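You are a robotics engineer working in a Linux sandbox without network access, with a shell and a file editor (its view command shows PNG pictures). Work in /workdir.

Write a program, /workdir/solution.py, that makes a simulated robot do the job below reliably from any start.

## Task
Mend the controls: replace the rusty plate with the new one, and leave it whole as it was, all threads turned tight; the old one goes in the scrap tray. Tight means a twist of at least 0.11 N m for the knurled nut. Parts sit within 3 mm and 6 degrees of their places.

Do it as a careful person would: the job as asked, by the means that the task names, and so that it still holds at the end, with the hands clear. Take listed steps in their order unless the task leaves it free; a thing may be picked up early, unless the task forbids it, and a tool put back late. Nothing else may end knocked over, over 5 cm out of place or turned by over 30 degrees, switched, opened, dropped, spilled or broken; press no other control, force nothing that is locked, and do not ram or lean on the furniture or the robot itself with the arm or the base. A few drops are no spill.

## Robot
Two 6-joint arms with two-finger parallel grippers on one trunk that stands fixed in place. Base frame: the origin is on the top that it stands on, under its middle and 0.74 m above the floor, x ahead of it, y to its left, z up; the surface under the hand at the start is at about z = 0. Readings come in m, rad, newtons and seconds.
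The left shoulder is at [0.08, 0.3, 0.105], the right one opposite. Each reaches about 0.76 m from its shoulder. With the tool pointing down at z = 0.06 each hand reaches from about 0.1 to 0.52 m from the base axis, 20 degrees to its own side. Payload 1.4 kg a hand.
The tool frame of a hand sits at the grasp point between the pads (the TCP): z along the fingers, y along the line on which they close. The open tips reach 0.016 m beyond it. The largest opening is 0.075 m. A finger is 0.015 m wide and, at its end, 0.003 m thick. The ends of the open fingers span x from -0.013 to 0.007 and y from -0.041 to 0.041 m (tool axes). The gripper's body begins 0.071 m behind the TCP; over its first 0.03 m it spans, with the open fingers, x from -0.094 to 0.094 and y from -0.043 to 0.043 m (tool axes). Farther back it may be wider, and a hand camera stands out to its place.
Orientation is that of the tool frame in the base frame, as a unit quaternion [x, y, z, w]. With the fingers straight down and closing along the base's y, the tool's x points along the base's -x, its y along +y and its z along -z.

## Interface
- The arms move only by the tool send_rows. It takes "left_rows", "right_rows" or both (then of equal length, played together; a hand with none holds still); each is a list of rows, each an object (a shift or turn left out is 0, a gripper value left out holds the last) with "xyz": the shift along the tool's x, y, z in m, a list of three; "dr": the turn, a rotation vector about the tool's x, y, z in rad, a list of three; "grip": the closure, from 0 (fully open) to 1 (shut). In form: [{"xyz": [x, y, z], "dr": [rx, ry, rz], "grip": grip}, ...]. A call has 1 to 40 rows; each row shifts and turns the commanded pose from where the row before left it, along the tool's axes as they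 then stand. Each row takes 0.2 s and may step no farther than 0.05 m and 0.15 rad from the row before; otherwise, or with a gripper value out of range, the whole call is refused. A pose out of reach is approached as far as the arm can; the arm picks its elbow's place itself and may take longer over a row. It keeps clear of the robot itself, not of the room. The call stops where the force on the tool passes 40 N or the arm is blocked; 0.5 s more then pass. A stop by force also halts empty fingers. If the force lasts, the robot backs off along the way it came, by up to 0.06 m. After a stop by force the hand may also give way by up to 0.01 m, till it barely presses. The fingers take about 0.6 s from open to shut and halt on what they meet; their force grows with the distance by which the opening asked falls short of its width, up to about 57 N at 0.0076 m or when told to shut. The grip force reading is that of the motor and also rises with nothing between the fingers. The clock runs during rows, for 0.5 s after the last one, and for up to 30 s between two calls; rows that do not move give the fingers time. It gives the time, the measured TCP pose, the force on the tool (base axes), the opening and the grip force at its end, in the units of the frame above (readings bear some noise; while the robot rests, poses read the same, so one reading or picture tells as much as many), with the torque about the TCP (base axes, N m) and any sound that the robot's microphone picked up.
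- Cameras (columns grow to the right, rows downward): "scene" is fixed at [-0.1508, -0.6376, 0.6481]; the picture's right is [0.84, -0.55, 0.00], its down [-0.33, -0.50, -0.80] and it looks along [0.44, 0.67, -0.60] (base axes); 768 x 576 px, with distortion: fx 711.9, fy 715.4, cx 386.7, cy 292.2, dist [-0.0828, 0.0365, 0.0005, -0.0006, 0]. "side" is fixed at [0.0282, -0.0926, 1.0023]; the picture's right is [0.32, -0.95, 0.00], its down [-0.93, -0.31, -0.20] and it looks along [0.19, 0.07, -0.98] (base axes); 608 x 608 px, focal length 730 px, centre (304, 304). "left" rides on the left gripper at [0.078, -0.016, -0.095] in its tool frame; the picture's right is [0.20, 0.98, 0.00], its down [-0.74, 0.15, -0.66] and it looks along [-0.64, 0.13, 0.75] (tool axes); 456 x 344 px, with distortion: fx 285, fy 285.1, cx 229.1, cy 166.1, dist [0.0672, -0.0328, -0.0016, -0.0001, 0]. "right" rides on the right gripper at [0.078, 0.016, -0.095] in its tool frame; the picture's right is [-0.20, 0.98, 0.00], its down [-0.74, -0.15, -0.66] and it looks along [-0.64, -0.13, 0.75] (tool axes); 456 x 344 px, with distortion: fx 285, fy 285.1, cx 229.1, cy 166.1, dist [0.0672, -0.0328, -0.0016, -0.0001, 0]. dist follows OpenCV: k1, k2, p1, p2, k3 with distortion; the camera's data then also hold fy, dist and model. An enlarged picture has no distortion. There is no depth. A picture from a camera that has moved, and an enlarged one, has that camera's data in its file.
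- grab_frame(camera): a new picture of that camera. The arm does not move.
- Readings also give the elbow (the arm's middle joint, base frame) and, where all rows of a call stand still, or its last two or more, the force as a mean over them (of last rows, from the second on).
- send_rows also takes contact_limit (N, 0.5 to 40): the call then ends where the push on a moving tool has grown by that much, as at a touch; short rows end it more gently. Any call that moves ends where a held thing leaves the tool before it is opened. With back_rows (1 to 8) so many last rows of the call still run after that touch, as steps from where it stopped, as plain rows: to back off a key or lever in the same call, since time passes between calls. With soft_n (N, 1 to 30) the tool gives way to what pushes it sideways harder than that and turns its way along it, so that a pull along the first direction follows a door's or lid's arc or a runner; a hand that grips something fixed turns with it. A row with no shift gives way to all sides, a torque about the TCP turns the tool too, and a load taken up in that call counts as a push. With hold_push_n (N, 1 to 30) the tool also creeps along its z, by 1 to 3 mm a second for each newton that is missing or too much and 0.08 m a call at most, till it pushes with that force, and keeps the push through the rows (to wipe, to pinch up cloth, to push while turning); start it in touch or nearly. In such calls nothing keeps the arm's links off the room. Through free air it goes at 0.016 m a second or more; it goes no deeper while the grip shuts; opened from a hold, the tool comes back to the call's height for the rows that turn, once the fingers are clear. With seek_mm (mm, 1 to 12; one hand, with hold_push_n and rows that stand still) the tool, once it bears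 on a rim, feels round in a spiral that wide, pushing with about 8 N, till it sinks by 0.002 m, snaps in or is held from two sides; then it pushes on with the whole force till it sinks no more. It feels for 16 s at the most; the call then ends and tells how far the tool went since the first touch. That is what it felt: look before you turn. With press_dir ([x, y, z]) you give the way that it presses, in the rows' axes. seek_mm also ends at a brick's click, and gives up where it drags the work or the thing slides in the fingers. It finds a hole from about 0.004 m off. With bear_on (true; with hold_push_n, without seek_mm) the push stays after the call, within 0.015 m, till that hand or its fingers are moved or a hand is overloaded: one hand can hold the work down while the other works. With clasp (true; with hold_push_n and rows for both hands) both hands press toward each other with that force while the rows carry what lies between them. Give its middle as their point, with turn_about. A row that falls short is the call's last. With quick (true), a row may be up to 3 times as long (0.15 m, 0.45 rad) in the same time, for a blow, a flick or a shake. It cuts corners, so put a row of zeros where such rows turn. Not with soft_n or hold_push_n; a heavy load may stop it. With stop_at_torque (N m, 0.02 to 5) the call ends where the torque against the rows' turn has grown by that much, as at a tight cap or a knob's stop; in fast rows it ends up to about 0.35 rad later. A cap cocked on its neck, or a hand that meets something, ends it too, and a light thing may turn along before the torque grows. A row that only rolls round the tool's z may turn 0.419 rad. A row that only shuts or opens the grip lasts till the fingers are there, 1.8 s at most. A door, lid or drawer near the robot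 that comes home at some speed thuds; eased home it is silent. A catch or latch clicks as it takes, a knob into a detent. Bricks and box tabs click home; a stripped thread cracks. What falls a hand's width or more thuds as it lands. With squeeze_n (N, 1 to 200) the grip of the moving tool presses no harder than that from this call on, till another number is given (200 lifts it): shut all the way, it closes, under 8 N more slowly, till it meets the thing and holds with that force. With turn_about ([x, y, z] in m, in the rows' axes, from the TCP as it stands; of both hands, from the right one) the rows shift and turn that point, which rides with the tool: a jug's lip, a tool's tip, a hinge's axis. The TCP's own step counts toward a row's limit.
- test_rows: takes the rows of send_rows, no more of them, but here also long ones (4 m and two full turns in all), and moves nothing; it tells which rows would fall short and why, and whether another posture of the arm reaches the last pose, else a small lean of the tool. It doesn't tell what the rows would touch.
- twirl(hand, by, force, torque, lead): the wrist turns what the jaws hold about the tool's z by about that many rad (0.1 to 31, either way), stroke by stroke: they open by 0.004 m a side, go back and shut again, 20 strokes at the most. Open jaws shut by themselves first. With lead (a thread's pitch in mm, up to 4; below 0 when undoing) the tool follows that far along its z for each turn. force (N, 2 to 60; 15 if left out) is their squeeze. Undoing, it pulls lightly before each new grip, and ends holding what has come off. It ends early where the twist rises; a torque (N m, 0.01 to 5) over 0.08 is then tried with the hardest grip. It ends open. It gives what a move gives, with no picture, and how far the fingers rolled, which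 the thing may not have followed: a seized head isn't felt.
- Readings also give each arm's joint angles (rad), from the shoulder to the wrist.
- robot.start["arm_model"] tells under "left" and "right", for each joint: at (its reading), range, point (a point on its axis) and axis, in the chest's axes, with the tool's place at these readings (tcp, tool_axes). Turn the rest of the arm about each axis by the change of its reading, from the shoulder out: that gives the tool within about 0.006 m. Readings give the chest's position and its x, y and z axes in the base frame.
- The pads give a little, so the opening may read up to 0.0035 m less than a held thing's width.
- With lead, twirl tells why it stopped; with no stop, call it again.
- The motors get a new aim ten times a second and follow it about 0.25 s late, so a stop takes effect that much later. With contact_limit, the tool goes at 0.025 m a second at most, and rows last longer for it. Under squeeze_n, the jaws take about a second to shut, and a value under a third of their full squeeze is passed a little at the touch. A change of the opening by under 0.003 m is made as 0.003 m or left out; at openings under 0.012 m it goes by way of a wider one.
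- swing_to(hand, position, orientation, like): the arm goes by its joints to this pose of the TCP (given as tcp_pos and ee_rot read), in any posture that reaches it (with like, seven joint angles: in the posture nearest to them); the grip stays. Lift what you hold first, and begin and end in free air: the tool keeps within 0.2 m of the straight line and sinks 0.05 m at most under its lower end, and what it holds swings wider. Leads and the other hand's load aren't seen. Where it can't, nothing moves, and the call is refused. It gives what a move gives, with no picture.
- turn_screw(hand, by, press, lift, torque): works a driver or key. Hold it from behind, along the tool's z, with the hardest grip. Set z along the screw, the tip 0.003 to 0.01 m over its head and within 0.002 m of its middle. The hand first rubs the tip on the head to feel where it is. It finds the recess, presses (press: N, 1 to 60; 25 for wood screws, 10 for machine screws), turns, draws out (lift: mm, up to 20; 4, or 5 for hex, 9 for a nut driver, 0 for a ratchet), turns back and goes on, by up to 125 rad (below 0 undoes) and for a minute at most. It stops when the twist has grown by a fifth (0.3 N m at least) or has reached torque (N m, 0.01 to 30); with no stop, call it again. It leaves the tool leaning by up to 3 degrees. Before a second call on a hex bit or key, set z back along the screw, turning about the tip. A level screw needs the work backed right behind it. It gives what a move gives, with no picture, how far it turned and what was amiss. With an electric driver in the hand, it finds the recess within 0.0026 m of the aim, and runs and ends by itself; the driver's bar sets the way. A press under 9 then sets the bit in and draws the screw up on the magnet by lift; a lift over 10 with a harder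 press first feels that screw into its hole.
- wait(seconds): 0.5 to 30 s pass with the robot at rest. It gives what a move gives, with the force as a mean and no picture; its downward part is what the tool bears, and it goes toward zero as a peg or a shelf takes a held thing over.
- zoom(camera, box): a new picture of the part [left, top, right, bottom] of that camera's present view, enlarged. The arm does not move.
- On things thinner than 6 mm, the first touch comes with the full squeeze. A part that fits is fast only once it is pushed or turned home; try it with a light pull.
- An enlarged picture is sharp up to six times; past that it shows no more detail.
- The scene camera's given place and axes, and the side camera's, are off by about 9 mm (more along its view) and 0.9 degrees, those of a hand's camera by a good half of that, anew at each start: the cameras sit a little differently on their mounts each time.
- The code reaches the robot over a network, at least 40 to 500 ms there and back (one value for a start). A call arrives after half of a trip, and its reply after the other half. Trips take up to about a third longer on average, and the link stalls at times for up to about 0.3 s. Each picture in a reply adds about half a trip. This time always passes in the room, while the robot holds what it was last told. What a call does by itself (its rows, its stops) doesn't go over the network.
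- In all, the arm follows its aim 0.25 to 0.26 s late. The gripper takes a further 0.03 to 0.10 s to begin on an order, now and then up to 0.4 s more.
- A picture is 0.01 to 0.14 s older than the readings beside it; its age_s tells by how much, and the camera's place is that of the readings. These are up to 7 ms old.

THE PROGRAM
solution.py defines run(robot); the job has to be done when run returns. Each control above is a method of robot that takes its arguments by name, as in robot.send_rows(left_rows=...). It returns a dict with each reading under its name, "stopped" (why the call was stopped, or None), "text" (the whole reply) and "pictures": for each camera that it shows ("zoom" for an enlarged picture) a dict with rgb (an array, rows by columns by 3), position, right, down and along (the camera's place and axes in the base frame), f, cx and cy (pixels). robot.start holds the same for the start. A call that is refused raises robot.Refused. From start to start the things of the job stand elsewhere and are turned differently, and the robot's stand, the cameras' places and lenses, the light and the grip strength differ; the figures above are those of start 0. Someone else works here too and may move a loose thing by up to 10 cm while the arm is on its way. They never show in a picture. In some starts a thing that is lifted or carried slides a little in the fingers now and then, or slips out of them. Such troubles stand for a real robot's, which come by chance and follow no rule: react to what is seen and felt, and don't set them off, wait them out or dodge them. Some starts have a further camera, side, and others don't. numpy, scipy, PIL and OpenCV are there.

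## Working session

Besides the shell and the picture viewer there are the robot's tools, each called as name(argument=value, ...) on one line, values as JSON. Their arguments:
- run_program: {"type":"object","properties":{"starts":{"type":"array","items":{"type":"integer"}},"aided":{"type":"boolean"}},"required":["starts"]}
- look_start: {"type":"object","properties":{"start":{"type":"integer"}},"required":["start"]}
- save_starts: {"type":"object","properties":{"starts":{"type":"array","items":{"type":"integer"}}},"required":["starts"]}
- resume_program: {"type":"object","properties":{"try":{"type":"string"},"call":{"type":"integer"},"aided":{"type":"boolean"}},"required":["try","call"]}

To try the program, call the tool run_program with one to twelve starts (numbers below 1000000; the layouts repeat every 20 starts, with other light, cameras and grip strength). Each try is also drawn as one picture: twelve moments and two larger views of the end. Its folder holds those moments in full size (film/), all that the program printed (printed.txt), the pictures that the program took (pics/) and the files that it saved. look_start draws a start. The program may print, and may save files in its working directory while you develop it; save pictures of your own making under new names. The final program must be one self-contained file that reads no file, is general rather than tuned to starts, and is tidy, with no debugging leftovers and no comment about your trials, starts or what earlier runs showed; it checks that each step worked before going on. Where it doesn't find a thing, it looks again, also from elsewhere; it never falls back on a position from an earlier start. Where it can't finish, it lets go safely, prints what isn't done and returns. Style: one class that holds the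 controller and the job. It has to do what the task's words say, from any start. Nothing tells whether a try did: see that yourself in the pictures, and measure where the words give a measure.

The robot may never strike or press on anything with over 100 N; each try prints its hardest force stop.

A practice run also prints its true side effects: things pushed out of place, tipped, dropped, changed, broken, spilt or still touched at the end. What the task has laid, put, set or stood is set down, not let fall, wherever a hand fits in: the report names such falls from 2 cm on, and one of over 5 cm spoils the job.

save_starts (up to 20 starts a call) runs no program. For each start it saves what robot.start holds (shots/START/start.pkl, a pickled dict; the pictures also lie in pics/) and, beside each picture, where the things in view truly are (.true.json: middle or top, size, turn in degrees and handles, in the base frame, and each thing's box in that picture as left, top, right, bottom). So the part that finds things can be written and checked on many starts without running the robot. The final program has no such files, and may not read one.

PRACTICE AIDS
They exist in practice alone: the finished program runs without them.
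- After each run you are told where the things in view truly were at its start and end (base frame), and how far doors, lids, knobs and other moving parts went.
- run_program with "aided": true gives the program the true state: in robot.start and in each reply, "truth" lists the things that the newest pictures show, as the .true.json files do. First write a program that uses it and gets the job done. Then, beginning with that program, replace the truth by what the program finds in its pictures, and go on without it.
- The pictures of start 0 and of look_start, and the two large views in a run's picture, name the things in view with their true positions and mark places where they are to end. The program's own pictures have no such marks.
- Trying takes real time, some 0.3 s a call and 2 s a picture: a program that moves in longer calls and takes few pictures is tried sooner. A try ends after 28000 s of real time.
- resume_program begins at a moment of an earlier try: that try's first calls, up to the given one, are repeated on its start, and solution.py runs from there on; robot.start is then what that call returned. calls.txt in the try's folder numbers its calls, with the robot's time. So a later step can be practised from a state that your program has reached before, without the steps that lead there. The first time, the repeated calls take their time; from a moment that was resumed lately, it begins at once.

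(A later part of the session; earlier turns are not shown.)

```bash
cd /workdir && wc -l geo.py core.py job.py dev.py && cat geo.py
```

```text
  402 geo.py
  334 core.py
  358 job.py
   56 dev.py
 1150 total
"""Replace the rusty control plate: knobs and nuts off, plates swapped, nuts and knobs on again."""
from types import SimpleNamespace

import cv2
import numpy as np
from scipy.spatial.transform import Rotation

MM = 0.001
SIDE = {"left": 1, "right": -1}
JOINTS = [0, 1, 3, 4, 5, 6]      # the readings that belong to joints which move
SHOULDER = (0.06, 0.3)           # the upright axis of the left arm
ROLL = 1.95                      # how far the tool turns either way from facing away from the shoulder
OPEN = 75 * MM
TIP = 16 * MM                    # from the TCP to the ends of the fingers

# The jig's frame lies on the table under the middle post, with y along the row of posts.
POSTS = (48 * MM, 0.0, -48 * MM)
PLATE_SEAT = 42 * MM
NUT_SEAT = 44 * MM
KNOB_SEAT = 52 * MM
BUSH_TOP = 51 * MM
SHAFT_TOP = 63 * MM
TRAY_FLOOR = 4 * MM
PITCH = 0.75 * MM
THREAD = 4.7 * MM                # how far a nut rises from its seat till it is free
CLEAR = 95 * MM                  # a TCP height at which fingers and their load pass over the jig


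# ---------------------------------------------------------------- poses

def pose(position=(0, 0, 0), rotation=(0, 0, 0)):
    """A 4x4 pose from a position and a rotation vector or matrix."""
    result = np.eye(4)
    rotation = np.asarray(rotation, float)
    result[:3, :3] = rotation if rotation.ndim == 2 else cv2.Rodrigues(rotation)[0]
    result[:3, 3] = position
    return result


def inverse(frame):
    return pose(-frame[:3, :3].T @ frame[:3, 3], frame[:3, :3].T)


def apply(frame, points):
    return np.asarray(points, float) @ frame[:3, :3].T + frame[:3, 3]


def twist(frame):
    """Position and rotation vector of a pose, as six numbers."""
    return np.r_[frame[:3, 3], Rotation.from_matrix(frame[:3, :3]).as_rotvec()]


def gap(start, end):
    """Shift and turn from one pose to another, in the axes that both are given in."""
    turn = Rotation.from_matrix(end[:3, :3] @ start[:3, :3].T).as_rotvec()
    return np.r_[end[:3, 3] - start[:3, 3], turn]


def lever(arm):
    """Takes a small shift and turn at one point to those at another, which lies arm away."""
    result = np.eye(6)
    result[:3, 3:] = np.cross(np.eye(3), arm).T
    return result


def heading(frame):
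    """Turn about the vertical, read from the y axis, for an upright thing or a lowered tool."""
    return float(np.arctan2(-frame[0, 1], frame[1, 1]))


def upright(position, yaw=0.0):
    return pose(position, (0, 0, yaw))


def pointing_down(position, yaw):
    return upright(position, yaw) @ pose(rotation=(0, np.pi, 0))


def raised(frame, height):
    return pose((0, 0, height)) @ frame


def wrap(angle, period=2 * np.pi):
    return (angle + period / 2) % period - period / 2


# ---------------------------------------------------------------- shapes
# A solid is the convex hull of its vertices, grown by a radius. Its channel names the picture
# channel that is higher inside its outline than outside; without one it only hides other solids.

def solid(vertices, channel=None, radius=0.0):
    return SimpleNamespace(vertices=np.asarray(vertices, float), channel=channel, radius=radius)


def block(size_x, size_y, foot, top, channel=None, radius=0.0):
    x, y = size_x / 2 - radius, size_y / 2 - radius
    corners = [(i * x, j * y, z) for i in (-1, 1) for j in (-1, 1) for z in (foot + radius, top - radius)]
    return solid(corners, channel, radius)


def turned(profile, channel=None, centres=((0, 0),)):
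    """A round solid from (radius, height) pairs in mm; with more centres, the hull of all."""
    angle = np.linspace(0, 2 * np.pi, 32, endpoint=False)
    rings = [np.c_[x + r * np.cos(angle), y + r * np.sin(angle), np.full(32, z)]
             for x, y in centres for r, z in profile]
    return solid(np.concatenate(rings) * MM, channel)


def placed(shape, frame, tracked=True):
    return solid(apply(frame, shape.vertices), shape.channel if tracked else None, shape.radius)


def fingertips(width):
    tip = np.array([(6.6, 2.95, 14.9), (6.6, 2, 16), (-4.1, 2.95, 16), (6.2, -0.1, 15.4), (-4.1, -0.1, 15.4),
                    (6.5, -0.1, -2), (-20.1, -0.1, -2), (6.5, 6.05, -2)]) * MM
    return [solid((tip + (0, width / 2, 0)) * (1, side, 1), "dark") for side in (-1, 1)]


def gripper(width):
    root = np.array([(x, y, z) for z, near, far, thick in ((-1, 7, -20, 6.5), (-68, 16, -60, 24))
                     for x in (near, far) for y in (0, thick)]) * MM
    roots = [solid((root + (0, width / 2, 0)) * (1, side, 1)) for side in (-1, 1)]
    return fingertips(width) + roots + [block(44 * MM, 90 * MM, -100 * MM, -71 * MM)]


JIG_BASE = block(90.2 * MM, 200 * MM, 1.6 * MM, 13 * MM, "dark", 1.4 * MM)
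JIG_BLOCK = block(63.6 * MM, 159.5 * MM, 13 * MM, 26.2 * MM, "warm", 0.5 * MM)
JIG_WIRING = placed(block(16 * MM, 116 * MM, 28 * MM, 40 * MM), pose((21 * MM, 0, 0)))
POT = turned([(12, 26), (12, 42)])
BUSH = turned([(4.7, 44), (4.7, 51)], "brass")
SHAFT = turned([(3, 51), (3, 62), (2, 63)])
PLATE = turned([(16.7, 0), (16.7, 2)], "cool", [(0, -63), (0, 63)])
RUSTY_PLATE = solid(PLATE.vertices, "brass")
NUT = turned([(7.9, 0), (7.9, 6)], "brass")
KNOB = turned([(9.2, 0), (9.2, 14.5), (8.5, 16.3), (6.5, 17.8), (3.5, 18.7), (0.5, 19)], "black")
TRAY = turned([(6, 0), (11, 28)], "red", [(x, y) for x in (-39, 39) for y in (-94, 94)])


def plate_holes(frame):
    """What shows through a plate's holes, given its pose in the camera: the near rims above, the far ones below."""
    eye = inverse(frame)[:2, 3]
    ring = turned([(5.3, 0)]).vertices[:, :2]
    return [solid(np.c_[ring + (0, y), 2 * MM * (ring @ (eye - (0, y)) > 0)], "warm") for y in POSTS]


def thing(shape, widths=None, opening=None, squeeze=None, tips=None):
    """A kind of loose thing: the openings (in mm) at which it is held, how far the fingers open for it,
    how hard they squeeze, and how high above its foot their tips take it."""
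    result = SimpleNamespace(shape=shape, size=np.ptp(shape.vertices, axis=0), squeeze=squeeze)
    result.round = result.size[1] < 1.5 * result.size[0]
    if widths:
        result.widths, result.opening, result.tips = np.array(widths) * MM, opening * MM, tips * MM
    return result


THINGS = {"knob": thing(KNOB, (16.8, 20.5), 38, 45, 1.5),
          "nut": thing(NUT, (13, 16.7), 30, 35, 0),
          "new plate": thing(PLATE, (30, 36), 52, 35, -5),
          "rusty plate": thing(RUSTY_PLATE, (30, 36), 52, 35, -5),
          "tray": thing(TRAY)}


# ---------------------------------------------------------------- pictures

def make_view(picture, white=None):
    """An undistorted picture with the colour channels in which outlines are sought."""
    rgb, focal = picture["rgb"], picture["f"]
    centre = np.array([picture["cx"], picture["cy"]]) - 0.5
    if "dist" in picture:
        ideal = np.array([[focal, 0, centre[0]], [0, focal, centre[1]], [0, 0, 1]])
        actual = ideal.copy()
        actual[1, 1] = picture["fy"]
        maps = cv2.initUndistortRectifyMap(actual, np.array(picture["dist"], float), None, ideal,
                                           rgb.shape[1::-1], cv2.CV_32FC1)
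        rgb = cv2.remap(rgb, *maps, cv2.INTER_CUBIC, borderMode=cv2.BORDER_REPLICATE)
    colour = rgb.astype(np.float32)
    if white is None:
        level = colour.mean(2)
        grey = (np.ptp(colour, axis=2) < 0.22 * level) & (level > 70) & (level < 190)
        white = np.median(colour[grey], 0) if grey.sum() > 200 else np.full(3, 128, np.float32)
    red, green, blue = np.moveaxis(colour / white, 2, 0)
    third = (red + green + blue) / 3 + 0.05
    channels = {"light": np.log(third), "warm": (red - blue) / third,
                "brass": (green - blue) / third, "red": (red - green) / third}
    channels["dark"] = -channels["light"]
    channels["cool"] = -channels["warm"]
    channels["black"] = channels["dark"] / 2 + channels["cool"]
    axes = np.stack([picture["right"], picture["down"], picture["along"]], 1)
    return SimpleNamespace(rgb=rgb, colour=colour, focal=focal, centre=centre, white=white, channels=channels,
                           size=np.array(rgb.shape[1::-1]), hidden=np.zeros(rgb.shape[:2], np.uint8),
                           camera=pose(picture["position"], Rotation.from_matrix(axes).as_matrix()))


def project(view, points):
    return points[..., :2] / points[..., 2:] * view.focal + view.centre


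def inside(view, pixels, margin=4):
    return ((pixels > margin) & (pixels < view.size - 1 - margin)).all(-1)


def sample(image, pixels):
    flat = pixels.reshape(-1, *pixels.shape[-2:]).astype(np.float32)
    values = cv2.remap(image, flat[..., 0], flat[..., 1], cv2.INTER_LINEAR, borderMode=cv2.BORDER_REPLICATE)
    return values.reshape(pixels.shape[:-1] + image.shape[2:])


def paint(view, mask, shape, frame, margin):
    """Mark the pixels that a solid covers, given its pose in the camera, and a margin in m."""
    points = apply(frame, shape.vertices)
    if points[:, 2].max() < 0.01:
        return
    points[:, 2] = np.maximum(points[:, 2], 0.004)
    pixels = np.clip(project(view, points), -8000, 8000).astype(np.float32)
    hull = cv2.convexHull(pixels).round().astype(np.int32)
    border = (margin + shape.radius) * view.focal / max(points[:, 2].max(), 0.1)
    cv2.fillConvexPoly(mask, hull, 1)
    cv2.polylines(mask, [hull], True, 1, int(2 * border + 1))


def outline(view, shape, frame, step):
    """Points along a solid's outline, in the camera's frame, and their outward normals in the picture."""
    points = apply(frame, shape.vertices)
    if points[:, 2].min() < 0.01:
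        return np.zeros((0, 3)), np.zeros((0, 2))
    pixels = project(view, points)
    first = cv2.convexHull(pixels.astype(np.float32), returnPoints=False)[:, 0]
    second = np.roll(first, -1)
    sides = pixels[second] - pixels[first]
    lengths = np.linalg.norm(sides, axis=1)
    run = np.r_[0, np.cumsum(lengths)]
    stations = np.arange(step / 2, run[-1], step)
    side = np.searchsorted(run, stations) - 1
    share = ((stations - run[side]) / lengths[side])[:, None]
    start, end = points[first[side]], points[second[side]]
    share = share * start[:, 2:] / (share * start[:, 2:] + (1 - share) * end[:, 2:])
    found = start + share * (end - start)
    normals = np.c_[sides[side, 1], -sides[side, 0]] / lengths[side, None]
    outward = np.c_[normals, -(normals * found[:, :2]).sum(1) / found[:, 2]]
    return found + shape.radius * outward / np.linalg.norm(outward, axis=1)[:, None], normals


def visible_outlines(view, solids, frame, step, clip=True):
    """(channel, points, normals) of each tracked solid, where no solid before it in the list hides it."""
    mask = view.hidden.copy() if clip else np.zeros_like(view.hidden)
    result = []
    for shape in solids:
        if shape.channel:
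            points, normals = outline(view, shape, frame, step)
            pixels = project(view, points)
            shown = inside(view, pixels)
            keep = shown.copy() if clip else np.ones(len(points), bool)
            columns, rows = pixels[shown].round().astype(int).T
            keep[shown] = mask[rows, columns] == 0
            if keep.any():
                result.append((shape.channel, points[keep], normals[keep]))
        paint(view, mask, shape, frame, 0.8 * MM)
    return result


def find_edges(view, channel, pixels, normals, reach):
    """How far outward from each pixel the channel falls most steeply, and a weight for that edge."""
    steps = np.arange(-reach - 3.5, reach + 3.51, 0.5)
    lines = pixels[:, None] + steps[None, :, None] * normals[:, None]
    along = np.c_[-normals[:, 1], normals[:, 0]][:, None]
    taps = np.arange(-6, 7, dtype=np.float32)
    kernel = -taps * np.exp(-taps ** 2 / 8)

    def fall_of(image):
        profile = sum(sample(image, lines + k * along) for k in (-1.5, 0, 1.5)) / 3
        return cv2.filter2D(profile, -1, kernel[None] / kernel[:6].sum())[:, 4:-4]

    steps, row = steps[4:-4], np.arange(len(pixels))
    fall = fall_of(view.channels[channel])
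    best = np.argmax((fall * np.exp(-0.5 * (steps / reach) ** 2))[:, 1:-1], 1) + 1
    strength = fall[row, best]
    # The channels are ratios, which shift a blurred edge; the plain colours place it truly.
    colours = fall_of(view.colour)
    fall = (colours * colours[row, best][:, None]).sum(2)
    for _ in range(3):
        climb = (fall[row, best + 1] > fall[row, best]) * 1 - (fall[row, best - 1] > fall[row, best])
        best = np.clip(best + climb, 1, len(steps) - 2)
    before, peak, after = fall[row, best - 1], fall[row, best], fall[row, best + 1]
    offset = np.clip(0.5 * (before - after) / np.minimum(before - 2 * peak + after, -1e-9), -1, 1)
    weight = np.clip((strength - 0.05) / 0.15, 0, 1) * (peak >= np.maximum(before, after))
    return steps[best] + 0.5 * offset, weight


def sweep(view, frame, outlines, shifts, yaws=(0.0,), blur=2.0, least=0.0):
    """The best of a thing's poses on a grid of shifts and turns in its own frame.

    Each outline point in view counts with the contrast across it, less the least that is expected.
    """
    smooth, best, best_score = {}, frame, -np.inf
    clear = (view.hidden == 0).astype(np.float32)
    for yaw in yaws:
        score = np.zeros(len(shifts))
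        for channel, points, normals in outlines(frame @ upright((0, 0, 0), yaw), 4 * blur, False):
            if channel not in smooth:
                smooth[channel] = cv2.GaussianBlur(view.channels[channel], (0, 0), blur)
            pixels = project(view, points[None] + (shifts @ frame[:3, :3].T)[:, None])
            fall = (sample(smooth[channel], pixels - 2 * blur * normals)
                    - sample(smooth[channel], pixels + 2 * blur * normals))
            score += ((np.clip(fall, -0.3, 0.5) - least) * inside(view, pixels) * sample(clear, pixels)).sum(1)
        if score.max() > best_score:
            best, best_score = frame @ upright(shifts[score.argmax()], yaw), score.max()
    return best


def grid(span, step, heights=(0.0,)):
    line = np.arange(-span, span + step / 2, step)
    return np.stack(np.meshgrid(line, line, heights), -1).reshape(-1, 3)


def fit(view, frame, outlines, spread, reaches, prior=None, step=4.0):
    """Refine a thing's pose in the camera till its outlines lie on the picture's edges.

    spread gives how far the pose may stray from the prior: three shifts and three turns in the
    thing's own frame. The result tells the share of outline points that found their edge, their
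    number, and the information that they hold about those six values.
    """
    prior = frame if prior is None else prior
    stiffness = np.diag(1 / np.square(spread))
    for reach in reaches:
        groups = outlines(frame, step, True)
        if not groups:
            return SimpleNamespace(frame=frame, share=0.0, count=0, information=np.zeros((6, 6)))
        edges = [find_edges(view, channel, project(view, points), normals, reach)
                 for channel, points, normals in groups]
        offsets, weights = (np.concatenate(part) for part in zip(*edges))
        points, normals = (np.concatenate(part) for part in list(zip(*groups))[1:])
        rough = max(1.0, 0.25 * MM * view.focal / np.median(points[:, 2]))
        pull = np.c_[normals, -(normals * points[:, :2]).sum(1) / points[:, 2]] * view.focal / points[:, 2:]
        pull = pull @ frame[:3, :3]
        jacobian = np.c_[pull, np.cross(apply(inverse(frame), points), pull)]
        strayed = twist(inverse(prior) @ frame)
        change = np.zeros(6)
        for round_ in range(6):
            scale = max(0.6 * rough, reach / 3 * 0.7 ** round_)
            robust = weights / (1 + ((offsets - jacobian @ change) / scale) ** 2) ** 2 / rough ** 2
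            information = jacobian.T @ (robust[:, None] * jacobian)
            change = np.linalg.solve(information + stiffness, jacobian.T @ (robust * offsets) - stiffness @ strayed)
        good = (np.abs(offsets - jacobian @ change) < 1.2 * rough) & (weights > 0.3)
        frame = frame @ pose(change[:3], change[3:])
    return SimpleNamespace(frame=frame, share=good.mean(), count=int(good.sum()), information=information)


def outlines_of(view, solids):
    return lambda frame, step, clip: visible_outlines(view, solids, frame, step, clip)


def outlines_for(view, kind):
    shape = THINGS[kind].shape
    if kind == "new plate":
        return lambda frame, step, clip: visible_outlines(view, plate_holes(frame) + [shape], frame, step, clip)
    return outlines_of(view, [shape])


def patches(view, mask, height):
    """Patches of a pixel mask as rectangles on the level plane at a height, the largest first."""
    mask = cv2.morphologyEx((mask & (view.hidden == 0)).astype(np.uint8), cv2.MORPH_OPEN, np.ones((2, 2)))
    mask = cv2.morphologyEx(mask, cv2.MORPH_CLOSE, np.ones((5, 5)))
    border = cv2.dilate(view.hidden, np.ones((7, 7)))
    result = []
    for contour in cv2.findContours(mask, cv2.RETR_EXTERNAL, cv2.CHAIN_APPROX_NONE)[0]:
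        pixels = contour[:, 0]
        rays = np.c_[(pixels - view.centre) / view.focal, np.ones(len(pixels))] @ view.camera[:3, :3].T
        if len(pixels) < 12 or rays[:, 2].max() > -0.15:
            continue
        eye = view.camera[:3, 3]
        flat = (eye + rays * ((height - eye[2]) / rays[:, 2:]))[:, :2].astype(np.float32)
        middle, sides, angle = cv2.minAreaRect(flat)
        yaw = np.radians(angle) + (np.pi / 2 if sides[0] > sides[1] else 0)
        cut = not inside(view, pixels, 2).all() or border[pixels[:, 1], pixels[:, 0]].any()
        result.append(SimpleNamespace(middle=np.array(middle), length=max(sides), width=min(sides), cut=cut,
                                      yaw=wrap(yaw, np.pi), area=cv2.contourArea(flat)))
    return sorted(result, key=lambda patch: -patch.area)


def gaps_in(mask):
    """The pixels that the largest patch of a mask has within its hull, but that are not of it."""
    mask = cv2.morphologyEx(mask.astype(np.uint8), cv2.MORPH_OPEN, np.ones((2, 2)))
    joined = cv2.morphologyEx(mask, cv2.MORPH_CLOSE, np.ones((9, 9)))
    hull = np.zeros_like(mask)
    for contour in sorted(cv2.findContours(joined, cv2.RETR_EXTERNAL, cv2.CHAIN_APPROX_NONE)[0], key=cv2.contourArea)[-1:]:
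        cv2.fillConvexPoly(hull, cv2.convexHull(contour), 1)
    return (cv2.erode(hull, np.ones((3, 3))) > 0) & (mask == 0)


def coloured(view, kind):
    """The pixels whose colour, against that of the table, is the colour of a kind of thing."""
    light, warm, brass, red = (cv2.GaussianBlur(view.channels[name], (0, 0), 1.0)
                               for name in ("light", "warm", "brass", "red"))
    if kind == "jig":
        return (warm > 0.25) & (red > 0.15) & (red < 0.8) & (red > 0.9 * brass) & (light < 0.1)
    if kind == "tray":
        return (red > 0.6) & (brass < 0.2 * red)
    if kind == "new plate":
        return (brass > 0.2) & (red < brass) & (light > -0.2)
    if kind == "nut":
        return (brass > 0.5) & (red < 1.1 * brass)
    return (light < -0.6) & (np.abs(warm) < 0.25)
```

```bash
cd /workdir && cat core.py
```

```text
class Unfinished(Exception):
    """A step could not be done."""


class Mender:
    """Controls both arms and does the job."""

    def __init__(self, robot):
        self.robot = robot
        self.state = dict(robot.start)
        self.model = robot.start["arm_model"]
        self.aim = {hand: self.reading(hand) for hand in SIDE}
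        self.lens = {hand: make_view(robot.start["pictures"][hand]) for hand in SIDE}
        self.mount = {hand: inverse(self.reading(hand)) @ self.lens[hand].camera for hand in SIDE}
        self.white = dict.fromkeys(SIDE)
        # What the readings get wrong: six joint angles, then a shift and a turn of the arm's foot.
        spread = np.r_[np.radians([1, 1.5, 1.5, 4, 3, 3]), 0.02, 0.02, 0.006, np.radians([0.6, 0.6, 0.6])]
        self.errors = {hand: np.zeros(12) for hand in SIDE}
        self.doubt = {hand: np.diag(spread ** 2) for hand in SIDE}
        self.slack = {hand: np.eye(4) for hand in SIDE}
        self.sightings = dict.fromkeys(SIDE, 0)
        self.hand = None
        self.held = None
        self.jig = None
        self.plate = "rusty plate"
        self.on_post = {"knob": [True] * 3, "nut": [True] * 3}
        self.parked = {"knob": [None] * 3, "nut": [None] * 3}

    # ------------------------------------------------------------ where the working hand is

    def reading(self, hand=None):
        hand = hand or self.hand
        return pose(self.state[hand + "_tcp_pos"], Rotation.from_quat(self.state[hand + "_ee_rot"]).as_matrix())

    def angles(self):
        return np.array(self.state[self.hand + "_joint angles"])[JOINTS]

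    def width(self):
        return self.state[self.hand + "_width"]

    def chain(self, angles):
        """The TCP pose at these joint angles, and how it moves with each joint."""
        model = self.model[self.hand]
        frame, pivots, axes = pose(self.robot.start["chest position"]), [], []
        for joint, angle in zip(JOINTS, angles):
            point, axis = np.array(model["point"][joint]), np.array(model["axis"][joint])
            axis = axis / np.linalg.norm(axis)
            pivots.append(apply(frame, point))
            axes.append(frame[:3, :3] @ axis)
            frame = frame @ pose(point, axis * (angle - model["at"][joint])) @ pose(-point)
        frame = frame @ pose(model["tcp"], Rotation.from_matrix(np.transpose(model["tool_axes"])).as_matrix())
        return frame, np.c_[np.cross(axes, frame[:3, 3] - pivots), axes].T

    def modelled(self, angles):
        errors = self.errors[self.hand]
        frame, jacobian = self.chain(angles + errors[:6])
        return self.slack[self.hand] @ pose(errors[6:9], errors[9:]) @ frame, jacobian

    def tool(self):
        """The best estimate of where the tool truly is."""
        angles = self.angles()
        return self.modelled(angles)[0] @ inverse(self.chain(angles)[0]) @ self.reading()

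    def learn(self, found):
        """Update the arm's errors from the jig's pose in a picture (a Kalman step).

        What the lasting errors do not explain is put down to play in the joints, and kept as slack.
        """
        hand = self.hand
        seen = self.jig @ inverse(found.frame) @ inverse(self.mount[hand])
        spin = np.kron(np.eye(2), self.jig[:3, :3])
        carry = lever(seen[:3, 3] - self.jig[:3, 3]) @ spin
        blur = carry @ np.linalg.inv(found.information / 4 + 100 * np.eye(6)) @ carry.T
        play = np.diag(np.r_[[0.7 * MM] * 3, np.radians([0.25] * 3)] ** 2)
        doubt = self.doubt[hand] + np.diag(np.r_[[1e-4] * 6, 2e-4, 2e-4, 5e-5, 0, 0, 4e-4] ** 2)
        before = self.errors[hand].copy()
        self.slack[hand] = np.eye(4)
        for _ in range(3):
            frame = self.tool()
            jacobian = np.c_[self.modelled(self.angles())[1], lever(frame[:3, 3])]
            gain = doubt @ jacobian.T @ np.linalg.inv(jacobian @ doubt @ jacobian.T + play + blur)
            self.errors[hand] = before + gain @ (gap(frame, seen) + jacobian @ (self.errors[hand] - before))
        self.doubt[hand] = (np.eye(12) - gain @ jacobian) @ doubt
        frame = self.tool()
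        rest = play @ np.linalg.solve(play + blur, gap(frame, seen))
        self.slack[hand] = pose(frame[:3, 3] + rest[:3], rest[3:]) @ pose(-frame[:3, 3])
        self.sightings[hand] += 1

    def solve(self, target, angles=None):
        """Joint angles for a true tool pose, and what remains; at a joint's end the tool leans."""
        low, high = np.array(self.model[self.hand]["range"])[JOINTS].T + [[0.015], [-0.015]]
        weights = np.r_[1, 1, 1, 0.02, 0.02, 0.02]
        angles = self.angles() if angles is None else angles
        for _ in range(40):
            frame, jacobian = self.modelled(angles)
            miss = gap(frame, target)
            free = np.ones(6, bool)
            for _ in range(2):
                step = np.zeros(6)
                step[free] = np.linalg.lstsq(weights[:, None] * jacobian[:, free], weights * miss, rcond=None)[0]
                free &= ~(((angles >= high) & (step > 0)) | ((angles <= low) & (step < 0)))
            if np.abs(step).max() < 2e-5:
                break
            angles = np.clip(angles + step * min(1, 0.3 / np.abs(step).max()), low, high)
        return angles, miss

    def reaches(self, target, lean=0.005):
        miss = self.solve(target, self.solve(self.facing(target[:3, 3]))[0])[1]
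        return np.linalg.norm(miss[:3]) < MM and np.linalg.norm(miss[3:]) < lean

    def facing(self, point, turn=0.0):
        """The tool pointing down at a point, turned from the way in which the arm reaches farthest."""
        away = np.asarray(point[:2]) - (SHOULDER[0], SHOULDER[1] * SIDE[self.hand])
        return pointing_down(point, np.arctan2(away[1], away[0]) + turn)

    def turn_of(self, frame):
        return wrap(heading(frame) - heading(self.facing(frame[:3, 3])))

    # ------------------------------------------------------------ moving

    def call(self, control, **arguments):
        reply = getattr(self.robot, control)(**arguments)
        self.state.update({key: value for key, value in reply.items() if key != "pictures"})
        return reply

    def send(self, rows, **options):
        reply = self.call("send_rows", **{self.hand + "_rows": rows}, **options)
        if reply["stopped"] or "hold_push_n" in options:
            self.aim[self.hand] = self.reading()
        return reply

    def move(self, *targets, step=0.025, turn_step=0.13, opening=None, **options):
        """Go on from the last aim in straight lines through true tool poses, setting the fingers first."""
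        start, angles = self.aim[self.hand], self.angles()
        rows = [] if opening is None else [{"grip": 1 - opening / OPEN}]
        anchor = inverse(self.chain(angles)[0]) @ self.reading()
        for target in targets:
            angles = self.solve(target, angles)[0]
            end = self.chain(angles)[0] @ anchor
            shift, turn = np.split(twist(inverse(start) @ end), 2)
            count = int(max(1, np.ceil(np.linalg.norm(shift) / step), np.ceil(np.linalg.norm(turn) / turn_step)))
            for index in range(count):
                axes = pose(rotation=turn * index / count)[:3, :3]
                rows.append({"xyz": (axes.T @ shift / count).tolist(), "dr": (turn / count).tolist()})
            start = end
        self.aim[self.hand] = start
        for first in range(0, len(rows), 40):
            reply = self.send(rows[first:first + 40], **options)
            if reply["stopped"]:
                break
        return reply

    def near(self, target, across, height, angle=0.02):
        rest = gap(self.tool(), target)
        return np.linalg.norm(rest[:2]) < across and abs(rest[2]) < height and np.linalg.norm(rest[3:]) < angle

    def settle(self, target, across=MM, height=MM, angle=0.02, tries=6):
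        """Nudge the soft arm till its readings put the tool on the target, or as near as it reaches."""
        target = self.modelled(self.solve(target)[0])[0]
        for _ in range(tries):
            if self.near(target, across, height, angle):
                return True
            self.aim[self.hand] = self.reading()
            self.move(target)
        return self.near(target, across, height, angle)

    def travel(self, target, height=CLEAR):
        """Go to a pose by way of a height that clears the work."""
        start, end = (raised(frame, max(0, height - frame[2, 3])) for frame in (self.tool(), target))
        stops = [start] if self.tool()[2, 3] < height else []
        if abs(self.turn_of(end) - self.turn_of(start)) > 1.5:
            stops.append(self.facing((start[:3, 3] + end[:3, 3]) / 2, (self.turn_of(start) + self.turn_of(end)) / 2))
        return self.move(*stops, end, *([target] if target[2, 3] < height else []))

    def rest(self):
        self.travel(pointing_down((0.24, 0.37 * SIDE[self.hand], 0.14), 0), 0.12)

    def use(self, hand):
        """Make a hand the working one, with the other out of its way."""
        if hand != self.hand and self.hand:
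            self.rest()
        self.hand = hand
        if self.jig is not None and self.sightings[hand] < 3:
            self.calibrate_arm()

    def open_to(self, width):
        self.held = None
        self.send([{"grip": 1 - width / OPEN}])

    def shut(self, force):
        self.send([{"grip": 1.0}], squeeze_n=force)

    # ------------------------------------------------------------ looking

    def look(self, point=None, span=None):
        """A picture from the hand; with a point (in the tool's frame), enlarged to span m around it."""
        hand = self.hand
        to_camera = inverse(self.mount[hand])
        if point is None:
            picture = self.robot.grab_frame(camera=hand)["pictures"][hand]
        else:
            lens, seen = self.lens[hand], apply(to_camera, point)
            half = np.clip(span / 2 * lens.focal / seen[2], 38, lens.size[0] / 2) * lens.size / lens.size[0]
            middle = np.clip(project(lens, seen), half, lens.size - half)
            box = [int(round(value)) for value in np.r_[middle - half, middle + half]]
            picture = self.robot.zoom(camera=hand, box=box)["pictures"]["zoom"]
        view = make_view(picture, self.white[hand])
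        if point is None and self.white[hand] is None:
            self.white[hand] = view.white
        view.camera = self.tool() @ self.mount[hand]
        for shape in gripper(self.width()):
            paint(view, view.hidden, shape, to_camera, 1.2 * MM)
        return view

    def look_past_load(self):
        view = self.look()
        if self.held:
            paint(view, view.hidden, THINGS[self.held.kind].shape, inverse(self.mount[self.hand]) @ self.held.grip, 3 * MM)
        return view

    def calibrate_camera(self):
        """Find how the camera sits on its mount from where the open fingertips show."""
        hand = self.hand
        for attempt in range(4):
            self.open_to(OPEN)
            self.travel(pointing_down((0.28 - 0.03 * attempt, (0.32 + 0.03 * attempt) * SIDE[hand], 0.14), 0))
            self.look()
            view, width = self.look((0, 0, 8 * MM), 0.125), self.width()
            view.hidden[:] = 0

            def outlines(frame, step, clip):
                groups = visible_outlines(view, fingertips(width), frame, step, clip)
                ends = [apply(inverse(frame), points)[:, 2] > MM for _, points, _ in groups]
                return [(name, points[end], normals[end]) for (name, points, normals), end in zip(groups, ends)
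                        if end.any()]

            nominal = inverse(self.mount[hand])
            shifts = grid(12 * MM, 0.8 * MM, np.arange(-18, 19, 3) * MM) @ nominal[:3, :3]
            found = fit(view, sweep(view, nominal, outlines, shifts, blur=1.5), outlines,
                        [0.02] * 3 + [0.006] * 3, (6, 4, 3, 2, 2), nominal, 2)
            self.note("tips", view, found, outlines)
            if found.share > 0.85 and found.count > 120:
                self.mount[hand] = inverse(found.frame)
                return
        raise Unfinished(f"the {hand} camera does not show the fingertips")

    def jig_solids(self):
        """The jig with what is on it now, the highest things first."""
        solids = []
        for post, y in enumerate(POSTS):
            knob, nut = self.on_post["knob"][post], self.on_post["nut"][post]
            solids.append(placed(KNOB, pose((0, y, KNOB_SEAT))) if knob else placed(SHAFT, pose((0, y, 0))))
            if nut is None:
                solids.append(placed(turned([(9, 44), (9, 57)]), pose((0, y, 0))))
            else:
                solids.append(placed(NUT, pose((0, y, NUT_SEAT)), not knob) if nut else placed(BUSH, pose((0, y, 0))))
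        if self.plate:
            solids.append(placed(PLATE, pose((0, 0, PLATE_SEAT)), False))
        solids += [placed(POT, pose((0, y, 0))) for y in POSTS]
        return solids + [JIG_WIRING, JIG_BLOCK, JIG_BASE]

    def fit_jig(self, view, expected, span):
        """The jig's fit in a view, sought within span m of where it is expected; None if not there."""
        outlines = outlines_of(view, self.jig_solids())
        if span:
            start = sweep(view, expected, outlines, grid(span, 3 * MM), np.radians([-8, -4, 0, 4, 8]))
            found = fit(view, start, outlines, [0.02] * 3 + [0.1] * 3, (12, 10, 8, 6, 4, 3, 2, 2))
        else:
            found = fit(view, expected, outlines, [3 * MM] * 3 + [0.008] * 3, (7, 5, 3, 2, 2))
        self.note("jig", view, found, outlines)
        return found if found.share > 0.75 and found.count > 50 else None

    def sight(self):
        """Measure the tool's pose against the jig."""
        view = self.look_past_load()
        expected = inverse(view.camera) @ self.jig
        for span in (0, 0.015) if self.sightings[self.hand] else (0.045,):
            found = self.fit_jig(view, expected, span)
            if found:
                self.learn(found)
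                return True
        return False

    def note(self, *details):
        pass

    def over_jig(self, place, yaw=0.0):
        """A pose from which the hand's camera has the jig in plain view."""
        return pointing_down(apply(upright((place[0], place[1], 0.135), yaw), (-0.02, 0, 0)), yaw)

    def jig_patches(self, view):
        near_tray = cv2.dilate(coloured(view, "tray").astype(np.uint8), np.ones((9, 9))) > 0
        found = patches(view, coloured(view, "jig") & ~near_tray, 35 * MM)
        return [patch for patch in found if patch.area > 6e-4 and 0.1 < patch.middle[0] < 0.42]

    def find_jig(self):
        """Survey the table, then look closely at what may be the jig."""
        for hand, x, y, yaw in (("left", 0.26, 0.24, 1.5), ("right", 0.26, 0.24, 1.5), ("left", 0.2, 0.16, 1.2),
                                ("right", 0.2, 0.16, 1.2), ("left", 0.31, 0.2, 1.8), ("right", 0.31, 0.2, 1.8)):
            self.use(hand)
            self.travel(pointing_down((x, y * SIDE[hand], 0.15), -yaw * SIDE[hand]))
            for patch in self.jig_patches(self.look())[:2]:
                if patch.middle[1] * SIDE[hand] > -0.04 and self.examine_jig(patch.middle):
                    return
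        raise Unfinished("the jig was not found")

    def examine_jig(self, place):
        for _ in range(3):
            self.travel(self.over_jig(place))
            view = self.look()
            seen = self.jig_patches(view)
            if not seen:
                return False
            place = seen[0].middle
            expected = inverse(view.camera) @ upright((*place, 0), seen[0].yaw)
            found = self.fit_jig(view, expected, 0.03) if seen[0].length > 0.14 else None
            if found:
                world = view.camera @ found.frame
                self.jig = upright((world[0, 3], world[1, 3], 0), heading(world))
                self.learn(found)
                return True
        return False

    def calibrate_arm(self):
        """See the jig from several postures, which tells the errors of the arm's readings."""
        side = SIDE[self.hand]
        for y, yaw, height in ((0.03, 0, 0.135), (0.05, -0.7, 0.12), (0.06, -1.4, 0.11), (0.02, -0.8, 0.105)):
            target = self.over_jig(apply(self.jig, (0, y * side, 0)), heading(self.jig) + yaw * side)
            self.travel(raised(target, height - target[2, 3]))
            self.sight()
        if self.sightings[self.hand] < 3:
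            raise Unfinished(f"the {self.hand} camera does not show the jig")
```

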